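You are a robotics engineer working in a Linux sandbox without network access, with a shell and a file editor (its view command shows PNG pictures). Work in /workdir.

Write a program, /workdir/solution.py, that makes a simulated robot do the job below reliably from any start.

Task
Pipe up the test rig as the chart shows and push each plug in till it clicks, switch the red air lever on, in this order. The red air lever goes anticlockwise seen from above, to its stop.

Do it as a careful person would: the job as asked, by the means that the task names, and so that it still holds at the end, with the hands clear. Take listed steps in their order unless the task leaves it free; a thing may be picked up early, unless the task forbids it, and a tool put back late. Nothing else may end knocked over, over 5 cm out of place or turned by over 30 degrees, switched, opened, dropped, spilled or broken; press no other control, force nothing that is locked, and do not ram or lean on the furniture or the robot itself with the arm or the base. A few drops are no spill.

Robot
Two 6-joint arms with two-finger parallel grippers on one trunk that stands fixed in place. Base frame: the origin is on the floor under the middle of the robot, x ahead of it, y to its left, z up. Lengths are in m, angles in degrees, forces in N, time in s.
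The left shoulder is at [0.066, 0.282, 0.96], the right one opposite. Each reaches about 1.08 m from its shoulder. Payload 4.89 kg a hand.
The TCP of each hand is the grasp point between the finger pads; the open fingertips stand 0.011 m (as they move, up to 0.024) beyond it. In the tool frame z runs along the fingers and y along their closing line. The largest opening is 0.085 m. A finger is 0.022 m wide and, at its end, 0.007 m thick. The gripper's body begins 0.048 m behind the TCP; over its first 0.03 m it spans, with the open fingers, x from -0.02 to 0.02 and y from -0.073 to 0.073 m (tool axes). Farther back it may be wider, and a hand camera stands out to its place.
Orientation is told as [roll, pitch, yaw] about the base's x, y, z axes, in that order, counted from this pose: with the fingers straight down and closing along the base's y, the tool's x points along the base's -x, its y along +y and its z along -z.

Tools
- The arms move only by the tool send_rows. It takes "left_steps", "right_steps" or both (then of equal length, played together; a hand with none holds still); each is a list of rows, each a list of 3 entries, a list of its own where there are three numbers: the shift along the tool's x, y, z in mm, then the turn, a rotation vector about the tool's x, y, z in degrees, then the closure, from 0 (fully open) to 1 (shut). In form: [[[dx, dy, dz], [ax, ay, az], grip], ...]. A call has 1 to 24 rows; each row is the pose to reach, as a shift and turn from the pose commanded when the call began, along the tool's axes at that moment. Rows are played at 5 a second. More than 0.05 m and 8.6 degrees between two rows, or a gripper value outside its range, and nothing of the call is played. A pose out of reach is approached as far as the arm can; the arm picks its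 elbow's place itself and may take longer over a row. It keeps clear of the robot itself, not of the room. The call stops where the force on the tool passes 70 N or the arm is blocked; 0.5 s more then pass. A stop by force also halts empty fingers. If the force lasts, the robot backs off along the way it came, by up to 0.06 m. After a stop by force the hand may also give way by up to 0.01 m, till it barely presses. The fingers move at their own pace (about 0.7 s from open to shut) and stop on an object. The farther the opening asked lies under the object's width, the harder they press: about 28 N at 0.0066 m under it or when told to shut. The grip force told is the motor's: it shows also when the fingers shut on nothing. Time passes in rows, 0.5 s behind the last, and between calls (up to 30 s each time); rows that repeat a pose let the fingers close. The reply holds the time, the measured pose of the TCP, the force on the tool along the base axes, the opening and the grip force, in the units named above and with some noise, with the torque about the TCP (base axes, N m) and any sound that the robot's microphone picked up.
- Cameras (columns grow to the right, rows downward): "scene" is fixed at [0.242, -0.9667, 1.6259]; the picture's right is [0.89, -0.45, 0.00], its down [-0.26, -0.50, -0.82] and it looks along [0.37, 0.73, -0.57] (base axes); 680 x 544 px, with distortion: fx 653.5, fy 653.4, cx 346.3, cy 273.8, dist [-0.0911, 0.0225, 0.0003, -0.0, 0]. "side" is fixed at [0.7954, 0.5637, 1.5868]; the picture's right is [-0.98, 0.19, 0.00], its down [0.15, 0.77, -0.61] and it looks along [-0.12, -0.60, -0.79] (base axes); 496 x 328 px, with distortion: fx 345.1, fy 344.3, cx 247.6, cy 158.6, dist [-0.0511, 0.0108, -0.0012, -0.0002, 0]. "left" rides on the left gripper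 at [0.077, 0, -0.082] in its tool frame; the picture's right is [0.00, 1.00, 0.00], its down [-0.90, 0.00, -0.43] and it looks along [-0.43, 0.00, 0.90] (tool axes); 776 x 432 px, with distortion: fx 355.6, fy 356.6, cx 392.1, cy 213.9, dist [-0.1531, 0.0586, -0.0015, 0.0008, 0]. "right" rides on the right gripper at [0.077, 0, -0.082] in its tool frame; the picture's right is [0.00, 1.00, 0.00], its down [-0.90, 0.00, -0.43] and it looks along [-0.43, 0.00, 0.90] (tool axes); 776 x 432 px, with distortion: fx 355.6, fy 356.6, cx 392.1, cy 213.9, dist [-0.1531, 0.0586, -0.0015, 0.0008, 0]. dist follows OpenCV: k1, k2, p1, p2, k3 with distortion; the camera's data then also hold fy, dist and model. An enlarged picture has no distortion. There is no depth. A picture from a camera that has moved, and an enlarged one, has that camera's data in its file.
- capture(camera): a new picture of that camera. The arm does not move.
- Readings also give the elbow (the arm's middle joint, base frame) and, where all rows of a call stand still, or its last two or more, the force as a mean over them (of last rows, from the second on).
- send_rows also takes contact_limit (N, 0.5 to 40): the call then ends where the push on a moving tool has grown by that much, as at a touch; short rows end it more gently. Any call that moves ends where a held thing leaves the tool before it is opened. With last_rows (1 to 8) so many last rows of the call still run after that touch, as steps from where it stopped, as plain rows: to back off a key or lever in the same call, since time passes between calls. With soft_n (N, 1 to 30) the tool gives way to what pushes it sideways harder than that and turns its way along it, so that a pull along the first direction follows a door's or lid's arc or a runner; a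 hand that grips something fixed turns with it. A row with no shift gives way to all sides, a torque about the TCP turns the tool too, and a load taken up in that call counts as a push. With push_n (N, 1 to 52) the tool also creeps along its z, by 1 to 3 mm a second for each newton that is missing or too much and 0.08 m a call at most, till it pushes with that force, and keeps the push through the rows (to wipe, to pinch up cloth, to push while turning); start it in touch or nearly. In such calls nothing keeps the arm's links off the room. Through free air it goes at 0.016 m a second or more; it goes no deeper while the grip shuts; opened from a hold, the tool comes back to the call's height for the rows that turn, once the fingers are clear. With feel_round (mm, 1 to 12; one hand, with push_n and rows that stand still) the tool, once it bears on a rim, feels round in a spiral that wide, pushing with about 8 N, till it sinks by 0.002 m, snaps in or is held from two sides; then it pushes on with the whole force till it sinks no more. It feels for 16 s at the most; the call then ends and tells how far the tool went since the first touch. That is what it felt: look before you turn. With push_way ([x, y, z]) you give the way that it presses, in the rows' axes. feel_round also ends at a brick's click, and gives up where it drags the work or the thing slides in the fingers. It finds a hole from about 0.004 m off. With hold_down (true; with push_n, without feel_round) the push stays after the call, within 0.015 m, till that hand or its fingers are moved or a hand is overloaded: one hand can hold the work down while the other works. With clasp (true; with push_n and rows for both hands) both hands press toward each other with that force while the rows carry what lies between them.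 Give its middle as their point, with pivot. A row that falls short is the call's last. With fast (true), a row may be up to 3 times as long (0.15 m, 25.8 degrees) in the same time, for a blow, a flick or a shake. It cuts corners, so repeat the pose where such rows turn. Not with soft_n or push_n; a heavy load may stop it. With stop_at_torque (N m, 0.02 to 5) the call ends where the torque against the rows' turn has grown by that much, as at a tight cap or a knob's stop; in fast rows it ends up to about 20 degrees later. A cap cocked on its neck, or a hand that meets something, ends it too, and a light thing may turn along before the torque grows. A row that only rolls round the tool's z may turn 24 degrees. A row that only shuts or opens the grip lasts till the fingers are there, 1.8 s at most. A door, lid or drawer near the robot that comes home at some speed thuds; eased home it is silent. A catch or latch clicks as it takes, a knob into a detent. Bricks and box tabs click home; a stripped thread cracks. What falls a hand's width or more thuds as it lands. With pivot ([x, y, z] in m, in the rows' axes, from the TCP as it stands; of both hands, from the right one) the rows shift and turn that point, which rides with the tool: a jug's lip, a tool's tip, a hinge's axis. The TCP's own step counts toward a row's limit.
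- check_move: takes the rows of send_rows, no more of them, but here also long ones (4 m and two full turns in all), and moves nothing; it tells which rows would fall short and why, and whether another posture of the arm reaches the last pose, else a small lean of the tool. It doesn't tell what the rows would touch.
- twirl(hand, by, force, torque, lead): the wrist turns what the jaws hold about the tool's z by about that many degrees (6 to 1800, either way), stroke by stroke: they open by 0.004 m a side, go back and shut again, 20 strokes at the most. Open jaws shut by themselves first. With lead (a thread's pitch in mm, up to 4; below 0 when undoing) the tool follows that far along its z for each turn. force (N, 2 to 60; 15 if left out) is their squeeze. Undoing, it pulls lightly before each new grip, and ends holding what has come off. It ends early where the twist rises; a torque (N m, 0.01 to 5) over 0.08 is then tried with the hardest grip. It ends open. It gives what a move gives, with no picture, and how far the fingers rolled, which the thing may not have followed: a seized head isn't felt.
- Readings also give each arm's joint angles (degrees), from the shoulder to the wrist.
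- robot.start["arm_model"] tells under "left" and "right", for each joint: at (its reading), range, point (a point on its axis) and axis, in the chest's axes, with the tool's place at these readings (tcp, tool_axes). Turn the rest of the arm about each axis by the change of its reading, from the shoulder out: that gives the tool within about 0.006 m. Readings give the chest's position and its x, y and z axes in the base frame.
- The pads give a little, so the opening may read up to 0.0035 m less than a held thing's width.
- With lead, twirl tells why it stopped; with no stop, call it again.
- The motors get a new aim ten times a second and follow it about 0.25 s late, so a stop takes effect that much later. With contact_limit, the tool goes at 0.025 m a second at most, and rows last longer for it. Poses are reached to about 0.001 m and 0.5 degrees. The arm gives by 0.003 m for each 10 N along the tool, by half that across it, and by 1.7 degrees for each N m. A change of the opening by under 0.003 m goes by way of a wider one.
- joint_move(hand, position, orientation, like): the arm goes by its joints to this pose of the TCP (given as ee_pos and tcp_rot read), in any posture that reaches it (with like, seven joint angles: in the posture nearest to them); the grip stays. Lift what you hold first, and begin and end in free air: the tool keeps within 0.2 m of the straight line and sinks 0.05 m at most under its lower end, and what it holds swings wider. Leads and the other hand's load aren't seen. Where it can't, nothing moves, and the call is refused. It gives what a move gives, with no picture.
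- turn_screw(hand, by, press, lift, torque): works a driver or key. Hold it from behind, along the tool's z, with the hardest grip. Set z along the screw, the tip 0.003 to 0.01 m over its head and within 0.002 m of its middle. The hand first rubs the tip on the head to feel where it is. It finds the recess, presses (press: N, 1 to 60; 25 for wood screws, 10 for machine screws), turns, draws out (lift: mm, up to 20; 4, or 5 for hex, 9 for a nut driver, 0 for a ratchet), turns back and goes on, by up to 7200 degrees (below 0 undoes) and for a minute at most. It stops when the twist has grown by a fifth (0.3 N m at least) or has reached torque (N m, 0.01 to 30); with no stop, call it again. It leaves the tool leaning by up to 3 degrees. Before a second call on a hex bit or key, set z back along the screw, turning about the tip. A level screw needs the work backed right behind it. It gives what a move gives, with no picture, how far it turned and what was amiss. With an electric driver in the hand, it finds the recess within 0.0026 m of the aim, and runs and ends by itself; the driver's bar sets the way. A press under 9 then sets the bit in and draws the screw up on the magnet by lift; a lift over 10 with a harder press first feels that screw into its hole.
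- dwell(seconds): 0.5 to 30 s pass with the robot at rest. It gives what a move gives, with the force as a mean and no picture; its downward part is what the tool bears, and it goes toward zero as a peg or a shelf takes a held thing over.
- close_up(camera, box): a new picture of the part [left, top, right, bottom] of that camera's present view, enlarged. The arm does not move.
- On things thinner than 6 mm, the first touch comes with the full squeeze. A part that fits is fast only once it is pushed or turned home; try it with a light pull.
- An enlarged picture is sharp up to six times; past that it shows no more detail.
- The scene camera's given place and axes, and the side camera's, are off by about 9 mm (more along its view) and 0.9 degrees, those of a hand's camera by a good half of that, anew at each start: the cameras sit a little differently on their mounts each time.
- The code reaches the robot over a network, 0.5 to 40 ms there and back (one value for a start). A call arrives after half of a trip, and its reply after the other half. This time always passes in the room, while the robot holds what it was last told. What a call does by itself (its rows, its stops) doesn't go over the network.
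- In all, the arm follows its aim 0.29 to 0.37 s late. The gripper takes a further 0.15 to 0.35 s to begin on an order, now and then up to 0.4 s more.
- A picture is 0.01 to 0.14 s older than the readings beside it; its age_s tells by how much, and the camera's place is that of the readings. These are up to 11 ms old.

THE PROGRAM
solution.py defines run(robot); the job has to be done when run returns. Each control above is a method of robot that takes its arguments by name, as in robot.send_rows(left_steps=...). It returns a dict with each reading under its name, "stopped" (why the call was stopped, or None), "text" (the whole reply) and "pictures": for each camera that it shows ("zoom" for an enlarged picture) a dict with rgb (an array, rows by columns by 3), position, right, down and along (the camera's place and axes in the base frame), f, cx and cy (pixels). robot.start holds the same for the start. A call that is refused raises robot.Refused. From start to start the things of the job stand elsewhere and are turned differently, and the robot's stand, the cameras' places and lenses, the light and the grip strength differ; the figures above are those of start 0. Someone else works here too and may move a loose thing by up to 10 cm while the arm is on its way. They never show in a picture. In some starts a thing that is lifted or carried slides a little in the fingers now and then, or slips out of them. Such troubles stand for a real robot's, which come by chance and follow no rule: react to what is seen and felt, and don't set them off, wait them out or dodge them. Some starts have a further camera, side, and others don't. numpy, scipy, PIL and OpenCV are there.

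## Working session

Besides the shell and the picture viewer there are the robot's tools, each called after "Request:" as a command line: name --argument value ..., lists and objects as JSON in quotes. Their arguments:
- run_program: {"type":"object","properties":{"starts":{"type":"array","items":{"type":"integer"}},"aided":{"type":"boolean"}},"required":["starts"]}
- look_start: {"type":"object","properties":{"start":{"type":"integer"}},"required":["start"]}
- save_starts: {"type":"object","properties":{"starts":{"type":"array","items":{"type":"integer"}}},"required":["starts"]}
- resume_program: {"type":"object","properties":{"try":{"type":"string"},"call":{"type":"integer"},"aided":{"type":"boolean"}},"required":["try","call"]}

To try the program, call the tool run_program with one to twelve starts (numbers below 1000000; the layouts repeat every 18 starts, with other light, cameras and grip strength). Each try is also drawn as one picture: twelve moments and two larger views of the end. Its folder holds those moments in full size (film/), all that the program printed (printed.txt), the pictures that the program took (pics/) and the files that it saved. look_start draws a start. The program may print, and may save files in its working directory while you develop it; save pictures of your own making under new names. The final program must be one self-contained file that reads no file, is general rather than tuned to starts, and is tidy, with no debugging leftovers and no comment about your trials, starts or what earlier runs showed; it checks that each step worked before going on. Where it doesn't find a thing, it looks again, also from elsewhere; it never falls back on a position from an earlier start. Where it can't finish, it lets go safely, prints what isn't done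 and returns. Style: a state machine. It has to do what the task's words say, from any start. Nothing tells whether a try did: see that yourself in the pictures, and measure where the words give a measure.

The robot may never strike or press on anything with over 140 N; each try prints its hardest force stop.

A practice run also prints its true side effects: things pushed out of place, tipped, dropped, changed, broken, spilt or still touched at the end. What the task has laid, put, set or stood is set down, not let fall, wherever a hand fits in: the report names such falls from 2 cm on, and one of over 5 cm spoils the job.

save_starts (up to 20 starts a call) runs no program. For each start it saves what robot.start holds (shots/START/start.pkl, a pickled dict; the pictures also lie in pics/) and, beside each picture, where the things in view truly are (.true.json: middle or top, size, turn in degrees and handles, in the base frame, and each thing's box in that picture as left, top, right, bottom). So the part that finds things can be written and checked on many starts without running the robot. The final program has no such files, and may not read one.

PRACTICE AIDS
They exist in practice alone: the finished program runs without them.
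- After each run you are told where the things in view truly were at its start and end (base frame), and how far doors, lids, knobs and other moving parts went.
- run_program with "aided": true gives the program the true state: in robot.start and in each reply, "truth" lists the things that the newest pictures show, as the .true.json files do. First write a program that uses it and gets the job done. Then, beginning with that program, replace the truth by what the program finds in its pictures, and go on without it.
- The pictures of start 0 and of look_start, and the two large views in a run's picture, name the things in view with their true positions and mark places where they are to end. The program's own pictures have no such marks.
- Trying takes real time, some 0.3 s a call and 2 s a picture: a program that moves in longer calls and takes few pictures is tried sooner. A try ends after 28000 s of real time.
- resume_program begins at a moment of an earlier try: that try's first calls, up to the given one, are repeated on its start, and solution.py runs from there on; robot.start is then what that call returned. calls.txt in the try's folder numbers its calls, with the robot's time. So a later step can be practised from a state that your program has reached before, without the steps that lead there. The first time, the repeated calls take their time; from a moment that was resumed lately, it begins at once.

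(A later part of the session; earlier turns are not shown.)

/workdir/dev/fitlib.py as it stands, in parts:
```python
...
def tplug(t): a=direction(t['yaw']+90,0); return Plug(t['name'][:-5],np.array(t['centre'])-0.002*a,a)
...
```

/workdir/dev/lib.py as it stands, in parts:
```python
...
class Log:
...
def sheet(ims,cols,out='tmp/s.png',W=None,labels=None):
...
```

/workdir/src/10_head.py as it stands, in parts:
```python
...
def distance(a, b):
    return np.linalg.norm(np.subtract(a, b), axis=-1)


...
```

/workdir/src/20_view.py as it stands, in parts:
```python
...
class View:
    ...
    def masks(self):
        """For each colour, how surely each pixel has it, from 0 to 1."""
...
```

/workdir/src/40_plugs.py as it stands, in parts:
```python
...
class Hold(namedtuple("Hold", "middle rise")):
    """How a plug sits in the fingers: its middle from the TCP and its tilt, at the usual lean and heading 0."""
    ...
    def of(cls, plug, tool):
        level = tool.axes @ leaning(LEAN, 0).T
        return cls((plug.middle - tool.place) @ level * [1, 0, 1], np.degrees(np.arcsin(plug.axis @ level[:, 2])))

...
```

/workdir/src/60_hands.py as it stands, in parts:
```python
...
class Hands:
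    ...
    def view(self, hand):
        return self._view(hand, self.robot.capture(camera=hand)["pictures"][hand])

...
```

Request:
run_program --starts '[38,45,47,30,32,36,22,28,37,39,41,42]' --aided true

```text
start 38: the program ran to its end; ended at 834 s after 515 calls; force stops 0; side effects: none; picture: runs/009_start38/film.png
truly, at the start (base frame, m): yellow hose middle [0.767, 0.224, 0.743]; yellow plug middle [0.864, 0.296, 0.746], turned -81.0 degrees; yellow plug middle [0.881, 0.187, 0.746], turned -81.0 degrees; red hose middle [0.671, 0.028, 0.743]; red plug middle [0.766, 0.101, 0.746], turned -80.0 degrees; red plug middle [0.786, -0.007, 0.746], turned -80.0 degrees; black hose middle [0.619, -0.102, 0.744]; black plug middle [0.715, -0.029, 0.747], turned -77.0 degrees; black plug middle [0.734, -0.139, 0.746], turned -81.0 degrees; blue hose middle [0.624, -0.097, 0.745]; blue plug middle [0.745, -0.078, 0.746], turned -109.0 degrees; blue plug middle [0.707, -0.183, 0.746], turned -106.0 degrees; green hose middle [0.677, -0.31, 0.743]; green plug middle [0.796, -0.296, 0.746], turned -111.0 degrees; green plug middle [0.758, -0.399, 0.746], turned -111.0 degrees; red air lever middle [0.88, 0.246, 0.798], turned to 0.0 degrees (shut 0.0, open 90.0)
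truly, at the end (base frame, m): yellow hose middle [0.762, 0.035, 0.764]; yellow plug middle [0.863, 0.126, 0.78], turned -90.0 degrees; yellow plug middle [0.863, -0.054, 0.78], turned -90.0 degrees; red hose middle [0.758, 0.03, 0.76]; red plug middle [0.863, 0.074, 0.78], turned -90.0 degrees; red plug middle [0.863, -0.018, 0.78], turned -90.0 degrees; black hose middle [0.758, -0.19, 0.76]; black plug middle [0.863, -0.162, 0.78], turned -90.0 degrees; black plug middle [0.863, -0.24, 0.78], turned -90.0 degrees; blue hose middle [0.766, -0.21, 0.763]; blue plug middle [0.863, -0.126, 0.779], turned -91.0 degrees; blue plug middle [0.863, -0.321, 0.78], turned -91.0 degrees; green hose middle [0.785, -0.231, 0.761]; green plug middle [0.863, -0.09, 0.78], turned -90.0 degrees; green plug middle [0.863, -0.369, 0.78], turned -90.0 degrees; red air lever middle [0.854, 0.22, 0.798], turned to 90.0 degrees (shut 0.0, open 90.0)
truly, parts that move: red air lever turns from 0 (shut) to 90 (open) degrees: 0 at the start, 0 to 90 on the way, 90 at the end
The chart joins these ports, counted from the right: {'red': [7, 8], 'yellow': [6, 9], 'green': [0, 5], 'blue': [1, 4], 'black': [2, 3]}
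A blue plug clicked into port 1.
A blue plug clicked into port 4.
Shifting a black plug to a free place.
A black plug clicked into port 2.
Shifting a black plug to a free place.
Shifting a black plug to a free place.
Shifting a black plug to a free place.
Shifting a black plug to a free place.
A red plug clicked into port 7.
A red plug clicked into port 8.
Shifting a yellow plug to a free place.
A yellow plug clicked into port 6.
A yellow plug clicked into port 9.
Shifting a green plug to a free place.
A green plug clicked into port 5.
A green plug clicked into port 0.
Shifting a black plug to a free place.
A black plug clicked into port 3.
Pushing the blue plug in port 4 home again.
The air lever has turned by 91 degrees to its stop.
Done: the rig is piped up and the air is on.
real 1371 sim 834.1

start 45: the program ran to its end; ended at 753 s after 456 calls; force stops 0; side effects: none; picture: runs/009_start45/film.png
truly, at the start (base frame, m): yellow hose middle [0.717, 0.173, 0.743]; yellow plug middle [0.805, 0.256, 0.746], turned -74.0 degrees; yellow plug middle [0.835, 0.15, 0.746], turned -74.0 degrees; red hose middle [0.708, -0.067, 0.743]; red plug middle [0.819, -0.019, 0.746], turned -94.0 degrees; red plug middle [0.811, -0.129, 0.746], turned -94.0 degrees; black hose middle [0.686, -0.027, 0.744]; black plug middle [0.798, 0.018, 0.746], turned -95.0 degrees; black plug middle [0.788, -0.091, 0.746], turned -96.0 degrees; blue hose middle [0.6, -0.179, 0.743]; blue plug middle [0.715, -0.143, 0.746], turned -100.0 degrees; blue plug middle [0.696, -0.251, 0.746], turned -100.0 degrees; green hose middle [0.698, -0.445, 0.743]; green plug middle [0.808, -0.396, 0.746], turned -93.0 degrees; green plug middle [0.802, -0.506, 0.746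], turned -93.0 degrees; red air lever middle [0.88, 0.196, 0.798], turned to 0.0 degrees (shut 0.0, open 90.0)
truly, at the end (base frame, m): yellow hose middle [0.762, -0.015, 0.763]; yellow plug middle [0.863, 0.076, 0.779], turned -90.0 degrees; yellow plug middle [0.863, -0.104, 0.78], turned -90.0 degrees; red hose middle [0.758, -0.021, 0.759]; red plug middle [0.863, 0.024, 0.78], turned -89.0 degrees; red plug middle [0.863, -0.068, 0.78], turned -89.0 degrees; black hose middle [0.758, -0.257, 0.761]; black plug middle [0.863, -0.212, 0.78], turned -90.0 degrees; black plug middle [0.863, -0.29, 0.78], turned -90.0 degrees; blue hose middle [0.766, -0.274, 0.759]; blue plug middle [0.863, -0.176, 0.78], turned -90.0 degrees; blue plug middle [0.863, -0.371, 0.78], turned -90.0 degrees; green hose middle [0.783, -0.279, 0.768]; green plug middle [0.863, -0.14, 0.78], turned -90.0 degrees; green plug middle [0.863, -0.419, 0.78], turned -90.0 degrees; red air lever middle [0.854, 0.17, 0.798], turned to 90.0 degrees (shut 0.0, open 90.0)
truly, parts that move: red air lever turns from 0 (shut) to 90 (open) degrees: 0 at the start, 0 to 90 on the way, 90 at the end
The chart joins these ports, counted from the right: {'red': [7, 8], 'yellow': [6, 9], 'green': [0, 5], 'blue': [1, 4], 'black': [2, 3]}
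A blue plug clicked into port 1.
A blue plug clicked into port 4.
A black plug clicked into port 2.
Shifting a black plug to a free place.
Could not push it in till it clicks: the plug does not sit well in the fingers.
Shifting a black plug to a free place.
Could not push it in till it clicks: the plug does not sit well in the fingers.
Shifting a black plug to a free place.
A red plug clicked into port 8.
A red plug clicked into port 7.
A yellow plug clicked into port 6.
A yellow plug clicked into port 9.
A green plug clicked into port 5.
A green plug clicked into port 0.
Shifting a black plug to a free place.
A black plug clicked into port 3.
The air lever has turned by 90 degrees to its stop.
Done: the rig is piped up and the air is on.
real 1178 sim 752.5

start 47: the program ran to its end; ended at 805 s after 474 calls; force stops 0; side effects: none; picture: runs/009_start47/film.png
truly, at the start (base frame, m): yellow hose middle [0.726, 0.385, 0.743]; yellow plug middle [0.843, 0.413, 0.746], turned -104.0 degrees; yellow plug middle [0.816, 0.306, 0.746], turned -104.0 degrees; red hose middle [0.686, 0.254, 0.743]; red plug middle [0.807, 0.259, 0.746], turned -115.0 degrees; red plug middle [0.76, 0.159, 0.746], turned -115.0 degrees; black hose middle [0.642, 0.043, 0.744]; black plug middle [0.741, 0.114, 0.746], turned -80.0 degrees; black plug middle [0.755, 0.005, 0.747], turned -81.0 degrees; blue hose middle [0.682, -0.056, 0.743]; blue plug middle [0.802, -0.062, 0.746], turned -120.0 degrees; blue plug middle [0.747, -0.157, 0.746], turned -119.0 degrees; green hose middle [0.721, -0.369, 0.743]; green plug middle [0.796, -0.274, 0.746], turned -66.0 degrees; green plug middle [0.842, -0.375, 0.746], turned -66.0 degrees; red air lever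 middle [0.88, 0.346, 0.798], turned to 0.0 degrees (shut 0.0, open 90.0)
truly, at the end (base frame, m): yellow hose middle [0.762, 0.135, 0.763]; yellow plug middle [0.863, 0.226, 0.78], turned -90.0 degrees; yellow plug middle [0.863, 0.046, 0.78], turned -90.0 degrees; red hose middle [0.758, 0.131, 0.76]; red plug middle [0.863, 0.174, 0.78], turned -90.0 degrees; red plug middle [0.863, 0.082, 0.78], turned -90.0 degrees; black hose middle [0.758, -0.107, 0.761]; black plug middle [0.863, -0.062, 0.78], turned -90.0 degrees; black plug middle [0.863, -0.14, 0.78], turned -90.0 degrees; blue hose middle [0.766, -0.124, 0.759]; blue plug middle [0.863, -0.026, 0.78], turned -90.0 degrees; blue plug middle [0.863, -0.221, 0.78], turned -90.0 degrees; green hose middle [0.783, -0.129, 0.768]; green plug middle [0.863, 0.01, 0.78], turned -90.0 degrees; green plug middle [0.863, -0.269, 0.78], turned -90.0 degrees; red air lever middle [0.854, 0.32, 0.798], turned to 90.0 degrees (shut 0.0, open 90.0)
truly, parts that move: red air lever turns from 0 (shut) to 90 (open) degrees: 0 at the start, 0 to 90 on the way, 90 at the end
The chart joins these ports, counted from the right: {'red': [7, 8], 'yellow': [6, 9], 'green': [0, 5], 'blue': [1, 4], 'black': [2, 3]}
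A blue plug clicked into port 1.
A blue plug clicked into port 4.
A black plug clicked into port 2.
Could not push it in till it clicks: the plug does not sit well in the fingers.
Shifting a black plug to a free place.
Shifting a black plug to a free place.
Could not push it in till it clicks: the plug does not sit well in the fingers.
Shifting a black plug to a free place.
A red plug clicked into port 7.
A red plug clicked into port 8.
Could not bring it before its port: it slipped out.
A yellow plug clicked into port 6.
A yellow plug clicked into port 9.
A green plug clicked into port 5.
A green plug clicked into port 0.
Shifting a black plug to a free place.
A black plug clicked into port 3.
The air lever has turned by 91 degrees to its stop.
Done: the rig is piped up and the air is on.
real 1221 sim 805.1

start 30: the program ran to its end; ended at 597 s after 349 calls; force stops 0; side effects: none; picture: runs/009_start30/film.png
truly, at the start (base frame, m): yellow hose middle [0.759, 0.334, 0.743]; yellow plug middle [0.879, 0.322, 0.746], turned -123.0 degrees; yellow plug middle [0.82, 0.23, 0.746], turned -123.0 degrees; red hose middle [0.687, 0.063, 0.743]; red plug middle [0.793, 0.069, 0.746], turned -102.0 degrees; red plug middle [0.77, -0.038, 0.746], turned -102.0 degrees; black hose middle [0.571, 0.017, 0.741]; black plug middle [0.671, 0.084, 0.747], turned -83.0 degrees; black plug middle [0.684, -0.025, 0.746], turned -83.0 degrees; blue hose middle [0.69, -0.181, 0.743]; blue plug middle [0.796, -0.124, 0.746], turned -89.0 degrees; blue plug middle [0.798, -0.234, 0.746], turned -89.0 degrees; green hose middle [0.579, -0.229, 0.741]; green plug middle [0.7, -0.22, 0.747], turned -111.0 degrees; green plug middle [0.655, -0.322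, 0.746], turned -114.0 degrees; red air lever middle [0.88, 0.296, 0.798], turned to 0.0 degrees (shut 0.0, open 90.0)
truly, at the end (base frame, m): yellow hose middle [0.762, 0.086, 0.764]; yellow plug middle [0.863, 0.176, 0.78], turned -90.0 degrees; yellow plug middle [0.863, -0.004, 0.78], turned -90.0 degrees; red hose middle [0.762, 0.105, 0.761]; red plug middle [0.863, 0.124, 0.78], turned -90.0 degrees; red plug middle [0.863, 0.032, 0.78], turned -90.0 degrees; black hose middle [0.758, -0.151, 0.76]; black plug middle [0.863, -0.112, 0.78], turned -90.0 degrees; black plug middle [0.863, -0.19, 0.78], turned -90.0 degrees; blue hose middle [0.766, -0.174, 0.759]; blue plug middle [0.863, -0.076, 0.78], turned -90.0 degrees; blue plug middle [0.863, -0.271, 0.78], turned -91.0 degrees; green hose middle [0.782, -0.178, 0.77]; green plug middle [0.863, -0.04, 0.78], turned -90.0 degrees; green plug middle [0.863, -0.319, 0.78], turned -91.0 degrees; red air lever middle [0.854, 0.27, 0.798], turned to 90.0 degrees (shut 0.0, open 90.0)
truly, parts that move: red air lever turns from 0 (shut) to 90 (open) degrees: 0 at the start, 0 to 90 on the way, 90 at the end
The chart joins these ports, counted from the right: {'red': [7, 8], 'yellow': [6, 9], 'green': [0, 5], 'blue': [1, 4], 'black': [2, 3]}
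A blue plug clicked into port 4.
A blue plug clicked into port 1.
A black plug clicked into port 2.
A black plug clicked into port 3.
A red plug clicked into port 8.
A red plug clicked into port 7.
Shifting a green plug to a free place.
A green plug clicked into port 5.
A green plug clicked into port 0.
A yellow plug clicked into port 6.
A yellow plug clicked into port 9.
The air lever has turned by 90 degrees to its stop.
Done: the rig is piped up and the air is on.
real 941 sim 597.2

start 32: the program ran to its end; ended at 563 s after 323 calls; force stops 0; side effects: none; picture: runs/009_start32/film.png
truly, at the start (base frame, m): yellow hose middle [0.717, 0.282, 0.743]; yellow plug middle [0.835, 0.308, 0.746], turned -105.0 degrees; yellow plug middle [0.807, 0.201, 0.746], turned -104.0 degrees; red hose middle [0.675, 0.164, 0.743]; red plug middle [0.768, 0.241, 0.747], turned -77.0 degrees; red plug middle [0.791, 0.133, 0.746], turned -78.0 degrees; black hose middle [0.703, 0.012, 0.743]; black plug middle [0.807, 0.073, 0.746], turned -87.0 degrees; black plug middle [0.813, -0.037, 0.746], turned -87.0 degrees; blue hose middle [0.615, -0.173, 0.743]; blue plug middle [0.728, -0.132, 0.746], turned -97.0 degrees; blue plug middle [0.714, -0.241, 0.746], turned -97.0 degrees; green hose middle [0.691, -0.386, 0.743]; green plug middle [0.803, -0.342, 0.746], turned -95.0 degrees; green plug middle [0.792, -0.451, 0.746], turned -95.0 degrees; red air lever middle [0.88, 0.296, 0.798], turned to 0.0 degrees (shut 0.0, open 90.0)
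truly, at the end (base frame, m): yellow hose middle [0.762, 0.085, 0.763]; yellow plug middle [0.863, 0.176, 0.78], turned -90.0 degrees; yellow plug middle [0.863, -0.004, 0.78], turned -90.0 degrees; red hose middle [0.758, 0.08, 0.76]; red plug middle [0.863, 0.124, 0.78], turned -90.0 degrees; red plug middle [0.863, 0.032, 0.78], turned -90.0 degrees; black hose middle [0.758, -0.151, 0.76]; black plug middle [0.863, -0.112, 0.78], turned -90.0 degrees; black plug middle [0.863, -0.19, 0.78], turned -90.0 degrees; blue hose middle [0.766, -0.173, 0.759]; blue plug middle [0.863, -0.076, 0.78], turned -90.0 degrees; blue plug middle [0.863, -0.271, 0.78], turned -90.0 degrees; green hose middle [0.783, -0.178, 0.77]; green plug middle [0.863, -0.04, 0.78], turned -90.0 degrees; green plug middle [0.863, -0.319, 0.78], turned -91.0 degrees; red air lever middle [0.854, 0.27, 0.798], turned to 90.0 degrees (shut 0.0, open 90.0)
truly, parts that move: red air lever turns from 0 (shut) to 90 (open) degrees: 0 at the start, 0 to 90 on the way, 90 at the end
The chart joins these ports, counted from the right: {'red': [7, 8], 'yellow': [6, 9], 'green': [0, 5], 'blue': [1, 4], 'black': [2, 3]}
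A blue plug clicked into port 4.
A blue plug clicked into port 1.
A black plug clicked into port 2.
A black plug clicked into port 3.
A red plug clicked into port 7.
A red plug clicked into port 8.
A yellow plug clicked into port 6.
A yellow plug clicked into port 9.
A green plug clicked into port 5.
A green plug clicked into port 0.
The air lever has turned by 91 degrees to its stop.
Done: the rig is piped up and the air is on.
real 868 sim 563.3

start 36: the program ran to its end; ended at 675 s after 410 calls; force stops 0; side effects: none; picture: runs/009_start36/film.png
truly, at the start (base frame, m): yellow hose middle [0.693, 0.21, 0.743]; yellow plug middle [0.812, 0.196, 0.746], turned -124.0 degrees; yellow plug middle [0.751, 0.104, 0.746], turned -124.0 degrees; red hose middle [0.643, 0.089, 0.743]; red plug middle [0.74, 0.161, 0.747], turned -80.0 degrees; red plug middle [0.757, 0.052, 0.746], turned -81.0 degrees; black hose middle [0.713, 0.042, 0.747]; black plug middle [0.822, 0.108, 0.746], turned -95.0 degrees; black plug middle [0.813, -0.001, 0.746], turned -95.0 degrees; blue hose middle [0.685, -0.118, 0.743]; blue plug middle [0.779, -0.042, 0.746], turned -78.0 degrees; blue plug middle [0.802, -0.15, 0.746], turned -78.0 degrees; green hose middle [0.674, -0.389, 0.743]; green plug middle [0.772, -0.32, 0.746], turned -82.0 degrees; green plug middle [0.787, -0.429, 0.746], turned -82.0 degrees; red air lever middle [0.88, 0.296, 0.798], turned to 0.0 degrees (shut 0.0, open 90.0)
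truly, at the end (base frame, m): yellow hose middle [0.763, 0.085, 0.761]; yellow plug middle [0.863, 0.176, 0.78], turned -90.0 degrees; yellow plug middle [0.863, -0.004, 0.78], turned -90.0 degrees; red hose middle [0.758, 0.077, 0.76]; red plug middle [0.863, 0.124, 0.78], turned -90.0 degrees; red plug middle [0.863, 0.032, 0.78], turned -90.0 degrees; black hose middle [0.76, -0.167, 0.762]; black plug middle [0.863, -0.112, 0.78], turned -91.0 degrees; black plug middle [0.863, -0.19, 0.78], turned -90.0 degrees; blue hose middle [0.766, -0.173, 0.76]; blue plug middle [0.863, -0.076, 0.78], turned -90.0 degrees; blue plug middle [0.863, -0.271, 0.78], turned -90.0 degrees; green hose middle [0.782, -0.178, 0.772]; green plug middle [0.863, -0.04, 0.78], turned -90.0 degrees; green plug middle [0.863, -0.319, 0.78], turned -90.0 degrees; red air lever middle [0.854, 0.27, 0.798], turned to 90.0 degrees (shut 0.0, open 90.0)
truly, parts that move: red air lever turns from 0 (shut) to 90 (open) degrees: 0 at the start, 0 to 90 on the way, 90 at the end
The chart joins these ports, counted from the right: {'red': [7, 8], 'yellow': [6, 9], 'green': [0, 5], 'blue': [1, 4], 'black': [2, 3]}
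A blue plug clicked into port 1.
A blue plug clicked into port 4.
A black plug clicked into port 2.
Could not push it in till it clicks: the plug does not sit well in the fingers.
Shifting a black plug to a free place.
Shifting a black plug to a free place.
A black plug clicked into port 3.
A red plug clicked into port 7.
A red plug clicked into port 8.
A yellow plug clicked into port 6.
A yellow plug clicked into port 9.
A green plug clicked into port 5.
A green plug clicked into port 0.
The air lever has turned by 91 degrees to its stop.
Done: the rig is piped up and the air is on.
real 1094 sim 674.9

start 22: the program ran to its end; ended at 736 s after 429 calls; force stops 0; side effects: none; picture: runs/009_start22/film.png
truly, at the start (base frame, m): yellow hose middle [0.688, 0.292, 0.743]; yellow plug middle [0.786, 0.362, 0.746], turned -82.0 degrees; yellow plug middle [0.802, 0.253, 0.746], turned -82.0 degrees; red hose middle [0.64, 0.086, 0.744]; red plug middle [0.726, 0.166, 0.746], turned -75.0 degrees; red plug middle [0.758, 0.072, 0.746], turned -72.0 degrees; black hose middle [0.708, 0.072, 0.743]; black plug middle [0.828, 0.087, 0.746], turned -110.0 degrees; black plug middle [0.788, -0.015, 0.746], turned -106.0 degrees; blue hose middle [0.59, -0.21, 0.742]; blue plug middle [0.685, -0.136, 0.746], turned -79.0 degrees; blue plug middle [0.706, -0.243, 0.746], turned -79.0 degrees; green hose middle [0.642, -0.345, 0.743]; green plug middle [0.754, -0.301, 0.746], turned -96.0 degrees; green plug middle [0.743, -0.411, 0.746], turned -96.0 degrees; red air lever middle [0.88, 0.296, 0.798], turned to 0.0 degrees (shut 0.0, open 90.0)
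truly, at the end (base frame, m): yellow hose middle [0.762, 0.086, 0.763]; yellow plug middle [0.863, 0.176, 0.78], turned -90.0 degrees; yellow plug middle [0.863, -0.004, 0.78], turned -90.0 degrees; red hose middle [0.758, 0.081, 0.76]; red plug middle [0.863, 0.124, 0.78], turned -90.0 degrees; red plug middle [0.863, 0.032, 0.78], turned -91.0 degrees; black hose middle [0.763, -0.137, 0.762]; black plug middle [0.863, -0.112, 0.78], turned -90.0 degrees; black plug middle [0.863, -0.19, 0.78], turned -91.0 degrees; blue hose middle [0.766, -0.174, 0.758]; blue plug middle [0.863, -0.076, 0.779], turned -89.0 degrees; blue plug middle [0.863, -0.271, 0.78], turned -90.0 degrees; green hose middle [0.783, -0.179, 0.768]; green plug middle [0.863, -0.04, 0.78], turned -90.0 degrees; green plug middle [0.863, -0.319, 0.78], turned -90.0 degrees; red air lever middle [0.854, 0.27, 0.798], turned to 90.0 degrees (shut 0.0, open 90.0)
truly, parts that move: red air lever turns from 0 (shut) to 90 (open) degrees: 0 at the start, 0 to 90 on the way, 90 at the end
The chart joins these ports, counted from the right: {'red': [7, 8], 'yellow': [6, 9], 'green': [0, 5], 'blue': [1, 4], 'black': [2, 3]}
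A blue plug clicked into port 4.
A blue plug clicked into port 1.
A black plug clicked into port 2.
Could not push it in till it clicks: the plug does not sit well in the fingers.
Shifting a black plug to a free place.
Could not take the plug: the plug does not sit well in the fingers.
Shifting a black plug to a free place.
Shifting a black plug to a free place.
A red plug clicked into port 8.
A red plug clicked into port 7.
A yellow plug clicked into port 6.
A yellow plug clicked into port 9.
A green plug clicked into port 5.
A green plug clicked into port 0.
A black plug clicked into port 3.
The air lever has turned by 91 degrees to its stop.
Done: the rig is piped up and the air is on.
real 1124 sim 736.1

start 28: the program ran to its end; ended at 866 s after 513 calls; force stops 0; side effects: none; picture: runs/009_start28/film.png
truly, at the start (base frame, m): yellow hose middle [0.756, 0.318, 0.743]; yellow plug middle [0.877, 0.319, 0.746], turned -116.0 degrees; yellow plug middle [0.828, 0.221, 0.746], turned -116.0 degrees; red hose middle [0.697, 0.041, 0.744]; red plug middle [0.813, 0.072, 0.746], turned -102.0 degrees; red plug middle [0.79, -0.036, 0.746], turned -102.0 degrees; black hose middle [0.71, -0.048, 0.743]; black plug middle [0.818, 0.001, 0.746], turned -94.0 degrees; black plug middle [0.816, -0.109, 0.746], turned -93.0 degrees; blue hose middle [0.591, -0.13, 0.742]; blue plug middle [0.675, -0.044, 0.746], turned -71.0 degrees; blue plug middle [0.71, -0.148, 0.746], turned -71.0 degrees; green hose middle [0.681, -0.319, 0.743]; green plug middle [0.799, -0.294, 0.746], turned -105.0 degrees; green plug middle [0.77, -0.4, 0.746], turned -105.0 degrees; red air lever middle [0.88, 0.296, 0.798], turned to 0.0 degrees (shut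 0.0, open 90.0)
truly, at the end (base frame, m): yellow hose middle [0.762, 0.085, 0.763]; yellow plug middle [0.863, 0.176, 0.78], turned -90.0 degrees; yellow plug middle [0.863, -0.004, 0.78], turned -90.0 degrees; red hose middle [0.759, 0.081, 0.76]; red plug middle [0.863, 0.124, 0.78], turned -90.0 degrees; red plug middle [0.863, 0.032, 0.78], turned -90.0 degrees; black hose middle [0.763, -0.14, 0.761]; black plug middle [0.863, -0.112, 0.78], turned -90.0 degrees; black plug middle [0.862, -0.19, 0.78], turned -90.0 degrees; blue hose middle [0.765, -0.173, 0.76]; blue plug middle [0.863, -0.076, 0.78], turned -90.0 degrees; blue plug middle [0.863, -0.271, 0.78], turned -90.0 degrees; green hose middle [0.783, -0.179, 0.768]; green plug middle [0.863, -0.04, 0.78], turned -90.0 degrees; green plug middle [0.863, -0.319, 0.78], turned -90.0 degrees; red air lever middle [0.854, 0.27, 0.798], turned to 90.0 degrees (shut 0.0, open 90.0)
truly, parts that move: red air lever turns from 0 (shut) to 90 (open) degrees: 0 at the start, 0 to 90 on the way, 90 at the end
The chart joins these ports, counted from the right: {'red': [7, 8], 'yellow': [6, 9], 'green': [0, 5], 'blue': [1, 4], 'black': [2, 3]}
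A blue plug clicked into port 1.
A blue plug clicked into port 4.
A black plug clicked into port 2.
Could not push it in till it clicks: the plug does not sit well in the fingers.
Shifting a black plug to a free place.
Shifting a black plug to a free place.
Shifting a black plug to a free place.
Shifting a black plug to a free place.
A red plug clicked into port 8.
Shifting a red plug to a free place.
Shifting a red plug to a free place.
A red plug clicked into port 7.
A yellow plug clicked into port 6.
A yellow plug clicked into port 9.
A green plug clicked into port 5.
A green plug clicked into port 0.
Shifting a black plug to a free place.
Shifting a black plug to a free place.
A black plug clicked into port 3.
The air lever has turned by 91 degrees to its stop.
Done: the rig is piped up and the air is on.
real 1370 sim 865.8

start 37: the program ran to its end; ended at 757 s after 466 calls; force stops 0; side effects: none; picture: runs/009_start37/film.png
truly, at the start (base frame, m): yellow hose middle [0.63, 0.136, 0.743]; yellow plug middle [0.725, 0.21, 0.746], turned -79.0 degrees; yellow plug middle [0.746, 0.102, 0.746], turned -79.0 degrees; red hose middle [0.697, 0.001, 0.743]; red plug middle [0.802, 0.06, 0.746], turned -88.0 degrees; red plug middle [0.806, -0.05, 0.746], turned -88.0 degrees; black hose middle [0.646, -0.106, 0.743]; black plug middle [0.723, -0.031, 0.746], turned -65.0 degrees; black plug middle [0.77, -0.131, 0.746], turned -65.0 degrees; blue hose middle [0.564, -0.188, 0.739]; blue plug middle [0.683, -0.176, 0.746], turned -111.0 degrees; blue plug middle [0.643, -0.278, 0.746], turned -111.0 degrees; green hose middle [0.685, -0.39, 0.743]; green plug middle [0.805, -0.378, 0.746], turned -111.0 degrees; green plug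 middle [0.764, -0.481, 0.746], turned -111.0 degrees; red air lever middle [0.88, 0.196, 0.798], turned to 0.0 degrees (shut 0.0, open 90.0)
truly, at the end (base frame, m): yellow hose middle [0.762, -0.016, 0.763]; yellow plug middle [0.863, 0.076, 0.78], turned -89.0 degrees; yellow plug middle [0.863, -0.104, 0.78], turned -89.0 degrees; red hose middle [0.758, -0.02, 0.759]; red plug middle [0.863, 0.024, 0.78], turned -90.0 degrees; red plug middle [0.863, -0.068, 0.78], turned -90.0 degrees; black hose middle [0.761, -0.237, 0.76]; black plug middle [0.863, -0.212, 0.779], turned -90.0 degrees; black plug middle [0.863, -0.29, 0.78], turned -90.0 degrees; blue hose middle [0.766, -0.278, 0.759]; blue plug middle [0.863, -0.176, 0.78], turned -90.0 degrees; blue plug middle [0.863, -0.371, 0.78], turned -90.0 degrees; green hose middle [0.783, -0.279, 0.768]; green plug middle [0.863, -0.14, 0.78], turned -90.0 degrees; green plug middle [0.863, -0.419, 0.78], turned -90.0 degrees; red air lever middle [0.854, 0.17, 0.798], turned to 90.0 degrees (shut 0.0, open 90.0)
truly, parts that move: red air lever turns from 0 (shut) to 90 (open) degrees: 0 at the start, 0 to 90 on the way, 90 at the end
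The chart joins these ports, counted from the right: {'red': [7, 8], 'yellow': [6, 9], 'green': [0, 5], 'blue': [1, 4], 'black': [2, 3]}
A blue plug clicked into port 1.
Shifting a blue plug to a free place.
Could not draw a badly lying plug to a free place: the fingers missed it.
A blue plug clicked into port 4.
A black plug clicked into port 2.
Could not take the plug: the fingers do not hold just the plug.
Shifting a black plug to a free place.
Could not push it in till it clicks: the plug does not sit well in the fingers.
Shifting a black plug to a free place.
Shifting a black plug to a free place.
A red plug clicked into port 7.
A red plug clicked into port 8.
A yellow plug clicked into port 6.
A yellow plug clicked into port 9.
Shifting a green plug to a free place.
A green plug clicked into port 5.
A green plug clicked into port 0.
A black plug clicked into port 3.
The air lever has turned by 90 degrees to its stop.
Done: the rig is piped up and the air is on.
real 1170 sim 756.9

start 39: the program ran to its end; ended at 939 s after 553 calls; force stops 0; side effects: none; picture: runs/009_start39/film.png
truly, at the start (base frame, m): yellow hose middle [0.724, 0.279, 0.743]; yellow plug middle [0.824, 0.348, 0.746], turned -83.0 degrees; yellow plug middle [0.838, 0.238, 0.746], turned -83.0 degrees; red hose middle [0.713, 0.026, 0.743]; red plug middle [0.827, 0.062, 0.746], turned -100.0 degrees; red plug middle [0.81, -0.046, 0.746], turned -99.0 degrees; black hose middle [0.645, 0.059, 0.744]; black plug middle [0.745, 0.126, 0.746], turned -83.0 degrees; black plug middle [0.758, 0.018, 0.746], turned -83.0 degrees; blue hose middle [0.557, -0.109, 0.739]; blue plug middle [0.673, -0.08, 0.746], turned -103.0 degrees; blue plug middle [0.649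, -0.187, 0.746], turned -103.0 degrees; green hose middle [0.668, -0.414, 0.743]; green plug middle [0.752, -0.327, 0.746], turned -71.0 degrees; green plug middle [0.787, -0.431, 0.746], turned -71.0 degrees; red air lever middle [0.88, 0.296, 0.798], turned to 0.0 degrees (shut 0.0, open 90.0)
truly, at the end (base frame, m): yellow hose middle [0.762, 0.085, 0.764]; yellow plug middle [0.863, 0.176, 0.78], turned -89.0 degrees; yellow plug middle [0.863, -0.004, 0.78], turned -90.0 degrees; red hose middle [0.758, 0.08, 0.76]; red plug middle [0.863, 0.124, 0.78], turned -90.0 degrees; red plug middle [0.863, 0.032, 0.78], turned -90.0 degrees; black hose middle [0.758, -0.159, 0.761]; black plug middle [0.863, -0.112, 0.78], turned -90.0 degrees; black plug middle [0.863, -0.19, 0.78], turned -90.0 degrees; blue hose middle [0.765, -0.173, 0.761]; blue plug middle [0.863, -0.076, 0.78], turned -90.0 degrees; blue plug middle [0.863, -0.271, 0.78], turned -90.0 degrees; green hose middle [0.783, -0.179, 0.768]; green plug middle [0.863, -0.04, 0.78], turned -89.0 degrees; green plug middle [0.863, -0.319, 0.78], turned -90.0 degrees; red air lever middle [0.854, 0.27, 0.798], turned to 90.0 degrees (shut 0.0, open 90.0)
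truly, parts that move: red air lever turns from 0 (shut) to 90 (open) degrees: 0 at the start, 0 to 90 on the way, 90 at the end
The chart joins these ports, counted from the right: {'red': [7, 8], 'yellow': [6, 9], 'green': [0, 5], 'blue': [1, 4], 'black': [2, 3]}
A black plug clicked into port 2.
Could not push it in till it clicks: the plug does not sit well in the fingers.
Could not push it in till it clicks: the plug does not sit well in the fingers.
Could not push it in till it clicks: the plug does not sit well in the fingers.
Could not push it in till it clicks: the plug does not sit well in the fingers.
Could not push it in till it clicks: the plug does not sit well in the fingers.
A red plug clicked into port 8.
A red plug clicked into port 7.
A blue plug clicked into port 1.
A blue plug clicked into port 4.
A yellow plug clicked into port 6.
A yellow plug clicked into port 9.
A green plug clicked into port 5.
A green plug clicked into port 0.
Shifting a black plug to a free place.
Could not draw a badly lying plug to a free place: the plug no longer lies where it did.
Shifting a black plug to a free place.
Could not draw a badly lying plug to a free place: the plug no longer lies where it did.
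Shifting a black plug to a free place.
Shifting a black plug to a free place.
Could not push it in till it clicks: the plug does not sit well in the fingers.
Shifting a black plug to a free place.
A black plug clicked into port 3.
The air lever has turned by 91 degrees to its stop.
Done: the rig is piped up and the air is on.
real 1419 sim 939.0

start 41: the program ran to its end; ended at 791 s after 460 calls; force stops 0; side effects: none; picture: runs/009_start41/film.png
truly, at the start (base frame, m): yellow hose middle [0.632, 0.073, 0.743]; yellow plug middle [0.75, 0.098, 0.746], turned -105.0 degrees; yellow plug middle [0.721, -0.009, 0.746], turned -105.0 degrees; red hose middle [0.716, 0.039, 0.748]; red plug middle [0.819, 0.111, 0.746], turned -88.0 degrees; red plug middle [0.823, 0.001, 0.746], turned -88.0 degrees; black hose middle [0.722, -0.097, 0.743]; black plug middle [0.823, -0.031, 0.746], turned -84.0 degrees; black plug middle [0.834, -0.141, 0.746], turned -84.0 degrees; blue hose middle [0.644, -0.262, 0.743]; blue plug middle [0.735, -0.184, 0.746], turned -77.0 degrees; blue plug middle [0.761, -0.291, 0.746], turned -77.0 degrees; green hose middle [0.76, -0.528, 0.743]; green plug middle [0.818, -0.423, 0.746], turned -56.0 degrees; green plug middle [0.88, -0.514, 0.746], turned -56.0 degrees; red air lever middle [0.88, 0.196, 0.798], turned to 0.0 degrees (shut 0.0, open 90.0)
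truly, at the end (base frame, m): yellow hose middle [0.763, -0.023, 0.761]; yellow plug middle [0.862, 0.075, 0.78], turned -88.0 degrees; yellow plug middle [0.861, -0.104, 0.779], turned -90.0 degrees; red hose middle [0.76, -0.035, 0.764]; red plug middle [0.863, 0.024, 0.78], turned -90.0 degrees; red plug middle [0.863, -0.068, 0.78], turned -90.0 degrees; black hose middle [0.758, -0.249, 0.76]; black plug middle [0.863, -0.212, 0.78], turned -90.0 degrees; black plug middle [0.863, -0.29, 0.78], turned -90.0 degrees; blue hose middle [0.766, -0.273, 0.759]; blue plug middle [0.863, -0.176, 0.78], turned -90.0 degrees; blue plug middle [0.863, -0.371, 0.78], turned -90.0 degrees; green hose middle [0.782, -0.278, 0.769]; green plug middle [0.863, -0.14, 0.78], turned -90.0 degrees; green plug middle [0.863, -0.419, 0.78], turned -90.0 degrees; red air lever middle [0.854, 0.17, 0.798], turned to 90.0 degrees (shut 0.0, open 90.0)
truly, parts that move: red air lever turns from 0 (shut) to 90 (open) degrees: 0 at the start, 0 to 90 on the way, 90 at the end
The chart joins these ports, counted from the right: {'red': [7, 8], 'yellow': [6, 9], 'green': [0, 5], 'blue': [1, 4], 'black': [2, 3]}
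A blue plug clicked into port 1.
A blue plug clicked into port 4.
A black plug clicked into port 2.
A black plug clicked into port 3.
A yellow plug clicked into port 6.
Shifting a yellow plug to a free place.
Shifting a yellow plug to a free place.
Shifting a yellow plug to a free place.
Shifting a yellow plug to a free place.
A yellow plug clicked into port 9.
A red plug clicked into port 8.
Shifting a red plug to a free place.
A red plug clicked into port 7.
A green plug clicked into port 5.
Shifting a green plug to a free place.
A green plug clicked into port 0.
The air lever has turned by 90 degrees to its stop.
Done: the rig is piped up and the air is on.
real 1236 sim 791.3

start 42: the program ran to its end; ended at 553 s after 322 calls; force stops 0; side effects: none; picture: runs/009_start42/film.png
truly, at the start (base frame, m): yellow hose middle [0.656, 0.329, 0.743]; yellow plug middle [0.776, 0.316, 0.746], turned -123.0 degrees; yellow plug middle [0.716, 0.224, 0.746], turned -123.0 degrees; red hose middle [0.698, 0.108, 0.743]; red plug middle [0.793, 0.181, 0.746], turned -80.0 degrees; red plug middle [0.813, 0.072, 0.746], turned -80.0 degrees; black hose middle [0.6, 0.082, 0.743]; black plug middle [0.708, 0.134, 0.747], turned -93.0 degrees; black plug middle [0.706, 0.024, 0.746], turned -91.0 degrees; blue hose middle [0.625, -0.108, 0.743]; blue plug middle [0.725, -0.042, 0.746], turned -84.0 degrees; blue plug middle [0.737, -0.152, 0.746], turned -84.0 degrees; green hose middle [0.586, -0.256, 0.742]; green plug middle [0.69, -0.197, 0.746], turned -87.0 degrees; green plug middle [0.695, -0.306, 0.746], turned -87.0 degrees; red air lever middle [0.88, 0.296, 0.798], turned to 0.0 degrees (shut 0.0, open 90.0)
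truly, at the end (base frame, m): yellow hose middle [0.762, 0.084, 0.763]; yellow plug middle [0.863, 0.176, 0.779], turned -89.0 degrees; yellow plug middle [0.863, -0.004, 0.78], turned -90.0 degrees; red hose middle [0.758, 0.081, 0.759]; red plug middle [0.863, 0.124, 0.78], turned -90.0 degrees; red plug middle [0.863, 0.032, 0.78], turned -90.0 degrees; black hose middle [0.758, -0.152, 0.76]; black plug middle [0.863, -0.112, 0.78], turned -90.0 degrees; black plug middle [0.863, -0.19, 0.78], turned -90.0 degrees; blue hose middle [0.766, -0.174, 0.759]; blue plug middle [0.863, -0.076, 0.78], turned -90.0 degrees; blue plug middle [0.863, -0.271, 0.78], turned -90.0 degrees; green hose middle [0.782, -0.178, 0.769]; green plug middle [0.863, -0.04, 0.78], turned -90.0 degrees; green plug middle [0.863, -0.319, 0.78], turned -91.0 degrees; red air lever middle [0.854, 0.27, 0.798], turned to 90.0 degrees (shut 0.0, open 90.0)
truly, parts that move: red air lever turns from 0 (shut) to 90 (open) degrees: 0 at the start, 0 to 90 on the way, 90 at the end
The chart joins these ports, counted from the right: {'red': [7, 8], 'yellow': [6, 9], 'green': [0, 5], 'blue': [1, 4], 'black': [2, 3]}
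A blue plug clicked into port 1.
A blue plug clicked into port 4.
A black plug clicked into port 2.
A black plug clicked into port 3.
A red plug clicked into port 7.
A red plug clicked into port 8.
A green plug clicked into port 5.
A green plug clicked into port 0.
A yellow plug clicked into port 6.
A yellow plug clicked into port 9.
The air lever has turned by 92 degrees to its stop.
Done: the rig is piped up and the air is on.
real 869 sim 552.7
```

```bash
cd /workdir; cat dev/lib.py dev/fitlib.py dev/states.py; ls dev; python dev/states.py 009_start39 0 250
```

```text
import pickle, glob, sys, os, time
os.chdir('/workdir')
for _f in sorted(glob.glob('src/*.py')): exec(compile(open(_f).read(), _f, 'exec'))
def dec(p):
    p=dict(p)
    if isinstance(p['rgb'],bytes): p['rgb']=cv2.imdecode(np.frombuffer(p['rgb'],np.uint8),1)
    return p
class Log:
    def __init__(s,run):
        s.d=pickle.load(open(f'runs/{run}/log.pkl','rb')); s.log=s.d['log']; s.mounts=s.d['mounts']
        s.rig=Rig(s.d['ports']) if s.d.get('ports') is not None else None
        s.items=[]; last=s.log[0][2]
        for i,(tag,kw,rep) in enumerate(s.log):
            if 'left_ee_pos' in rep: last=rep
            if i and rep.get('pictures'):
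                for c,p in rep['pictures'].items():
                    s.items.append(dict(i=i,tag=tag.split(':')[0],zoom=c=='zoom',hand=kw.get('camera',c),pic=p,read=last,truth=rep.get('truth')))
        s.white=s.d.get('white') or {h:np.ones(3) for h in HANDS}
        if not s.d.get('white'):
            vs=s.views('cal'); s.white={h:bench_white([v for v in vs if v.hand==h],s.rig) for h in HANDS}
    def view(s,it):
        h=it['hand']; r=it['read']
        v=View(dec(it['pic']),h,Pose(np.array(r[h+'_ee_pos']),tool_axes(*r[h+'_tcp_rot'])),r[h+'_gripper_width'],s.mounts[h],s.white[h]); v.truth=it['truth']; v.tag=it['tag']; v.i=it['i']; return v
    def views(s,*tags): return [s.view(it) for it in s.items if it['tag'] in tags]
def sheet(ims,cols,out='tmp/s.png',W=None,labels=None):
    ims=[np.clip(np.asarray(i),0,255).astype(np.uint8) for i in ims]
    ims=[np.dstack([i]*3) if i.ndim==2 else i for i in ims]
    if W: ims=[cv2.resize(i,None,fx=W/i.shape[1],fy=W/i.shape[1],interpolation=cv2.INTER_AREA) for i in ims]
    w=max(i.shape[1] for i in ims)+2; h=max(i.shape[0] for i in ims)+2
    S=np.zeros((h*((len(ims)+cols-1)//cols),w*cols,3),np.uint8)
    for k,i in enumerate(ims):
        S[k//cols*h:k//cols*h+i.shape[0],k%cols*w:k%cols*w+i.shape[1]]=i
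        if labels: cv2.putText(S,str(labels[k]),(k%cols*w+4,k//cols*h+14),0,0.45,(255,0,255),1)
    cv2.imwrite(out,S[...,::-1])
R6=['006_start%d'%k for k in (4,5,6,7,8,10,11,13,14,15,16,17)]
exec(open('/workdir/dev/lib.py').read())
rng=np.random.default_rng(0)
def tplug(t): a=direction(t['yaw']+90,0); return Plug(t['name'][:-5],np.array(t['centre'])-0.002*a,a)
def draw(v,p,half=0.04,n=240):
    s=unit(p.middle-v.place); ac=unit(np.cross(s,p.axis)); al=np.cross(ac,s)
    g=plane_grid(p.middle,ac,-al,half*0.5,half,2*half/n); im=np.clip(v.sample(v.rgb,g)*1.4,0,255).astype(np.uint8)
    for sh in p.silhouettes(v.place,unit(g-v.place).reshape(-1,3),1e-5):
        cs,_=cv2.findContours((sh.reshape(g.shape[:2])>0.5).astype(np.uint8),cv2.RETR_LIST,cv2.CHAIN_APPROX_NONE)
        for c in cs: im[c[::2,0,1],c[::2,0,0]]=(0,255,255)
    return im
exec(open('/workdir/dev/lib.py').read())
L=Log(sys.argv[1]); a,b=int(sys.argv[2]),int(sys.argv[3])
for i,k,v in L.d['notes']:
    if not a<=i<=b: continue
    if k=='state' and v[0] not in ('CHOOSE','CARRY','LET_GO','INSERT'): print(i,v[:3],v[3] and (v[3][0],np.round(v[3][1],3),round(heading_of(v[3][2]))))
    if k=='setback': print(i,'   !',v)
base.py
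build.sh
calls.py
chartlib.py
e1.py
e2.py
e3.py
e4.py
e5.py
ed.py
fitlib.py
held.py
heldlib.py
lib.py
logwrap.py
pics.py
plans.py
regress.py
roomlib.py
sheet.py
states.py
tail.py
vis1.py
1 ['SURVEY', 'left', None] None
22 ['READ_CHART', 'left', None] None
31 ['INSPECT', 'right', 2] ('black', array([0.754, 0.018, 0.746]), 7)
38 ['GRASP', 'right', 2] ('black', array([0.756, 0.018, 0.745]), 7)
58 ['INSPECT', 'right', 3] ('black', array([0.712, 0.081, 0.747]), 79)
65 ['GRASP', 'right', 3] ('black', array([0.714, 0.08 , 0.746]), 79)
74    ! the plug does not sit well in the fingers
81 ['INSPECT', 'right', 3] ('black', array([ 0.792, -0.104,  0.746]), -1)
88 ['GRASP', 'right', 3] ('black', array([ 0.793, -0.104,  0.746]), 0)
97    ! the plug does not sit well in the fingers
104 ['INSPECT', 'right', 3] ('black', array([ 0.792, -0.1  ,  0.746]), 3)
111 ['GRASP', 'right', 3] ('black', array([ 0.793, -0.1  ,  0.746]), 3)
120    ! the plug does not sit well in the fingers
127 ['INSPECT', 'right', 3] ('black', array([ 0.787, -0.102,  0.746]), 0)
134 ['GRASP', 'right', 3] ('black', array([ 0.788, -0.102,  0.746]), 0)
143    ! the plug does not sit well in the fingers
150 ['INSPECT', 'right', 3] ('black', array([ 0.787, -0.103,  0.746]), 1)
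157 ['GRASP', 'right', 3] ('black', array([ 0.788, -0.103,  0.745]), 1)
166    ! the plug does not sit well in the fingers
173 ['INSPECT', 'left', 8] ('red', array([0.822, 0.062, 0.747]), 16)
180 ['GRASP', 'left', 8] ('red', array([0.823, 0.062, 0.747]), 16)
200 ['INSPECT', 'right', 7] ('red', array([ 0.825, -0.045,  0.747]), -17)
207 ['GRASP', 'right', 7] ('red', array([ 0.826, -0.045,  0.747]), -17)
227 ['INSPECT', 'right', 1] ('blue', array([ 0.646, -0.191,  0.747]), -17)
234 ['GRASP', 'right', 1] ('blue', array([ 0.646, -0.191,  0.747]), -17)
```

```bash
cd /workdir; cat > tmp/h1.py <<'E'
exec(open('/workdir/dev/fitlib.py').read())
ims=[];lab=[]
for run in sys.argv[1:]:
    L=Log(run)
    sb=[i for i,k,v in L.d['notes'] if k=='setback' and 'sit well' in v]
    for i in sb[:2]:
        it=[x for x in L.items if x['zoom'] and x['i']<i][-1]; v=L.view(it)
        im=np.clip(v.rgb*1.3,0,255).astype(np.uint8)
        tp=[t for t in v.truth if t['name']=='black plug']
        t=min(tp,key=lambda t:distance(t['centre'],v.tool.place)); 
        print(run,i,it['tag'],{k:t[k] for k in t if k not in('box',)}, np.round(Hold.of(tplug(t),v.tool).middle,4))
        ims+=[im,v.masks['black']*255]; lab+=[run,'']
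sheet(ims,4,W=400,labels=lab)
E
python tmp/h1.py 009_start39 009_start45 009_start47 009_start36 009_start22 009_start28
```

```text
009_start39 74 INSERT {'name': 'black plug', 'centre': [0.78, -0.112, 0.795], 'size': [0.013, 0.013, 0.048], 'yaw': -90.0, 'tilt': 92, 'foot_top_z': [0.787, 0.802]} [ 0.0093  0.     -0.0201]
009_start39 97 INSERT {'name': 'black plug', 'centre': [0.779, -0.112, 0.794], 'size': [0.013, 0.013, 0.048], 'yaw': -89.0, 'tilt': 93, 'foot_top_z': [0.786, 0.803]} [ 0.011  -0.     -0.0208]
009_start45 149 INSERT {'name': 'black plug', 'centre': [0.784, -0.21, 0.792], 'size': [0.013, 0.013, 0.048], 'yaw': -91.0, 'tilt': 91, 'foot_top_z': [0.785, 0.799]} [ 0.0118  0.     -0.0228]
009_start45 193 INSERT {'name': 'black plug', 'centre': [0.781, -0.213, 0.794], 'size': [0.013, 0.013, 0.048], 'yaw': -90.0, 'tilt': 94, 'foot_top_z': [0.786, 0.803]} [ 0.0087 -0.     -0.0215]
009_start47 128 INSERT {'name': 'black plug', 'centre': [0.78, -0.062, 0.793], 'size': [0.013, 0.013, 0.048], 'yaw': -90.0, 'tilt': 93, 'foot_top_z': [0.784, 0.802]} [ 0.0114  0.     -0.0209]
009_start47 193 INSERT {'name': 'black plug', 'centre': [0.783, -0.062, 0.794], 'size': [0.013, 0.013, 0.048], 'yaw': -89.0, 'tilt': 93, 'foot_top_z': [0.786, 0.803]} [ 0.0112  0.     -0.0234]
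009_start36 150 INSERT {'name': 'black plug', 'centre': [0.766, -0.112, 0.799], 'size': [0.013, 0.013, 0.048], 'yaw': -96.0, 'tilt': 100, 'foot_top_z': [0.786, 0.812]} [-0.0072  0.     -0.0216]
009_start22 128 INSERT {'name': 'black plug', 'centre': [0.781, -0.111, 0.794], 'size': [0.013, 0.013, 0.048], 'yaw': -89.0, 'tilt': 92, 'foot_top_z': [0.786, 0.802]} [ 0.012  -0.     -0.0207]
009_start22 170 GRASP {'name': 'black plug', 'centre': [0.75, -0.122, 0.762], 'size': [0.013, 0.013, 0.048], 'yaw': -119.0, 'tilt': 96, 'foot_top_z': [0.752, 0.771]} [ 0.0128  0.     -0.0211]
009_start28 128 INSERT {'name': 'black plug', 'centre': [0.78, -0.112, 0.793], 'size': [0.013, 0.013, 0.048], 'yaw': -89.0, 'tilt': 94, 'foot_top_z': [0.784, 0.802]} [ 0.0104 -0.     -0.0232]
```

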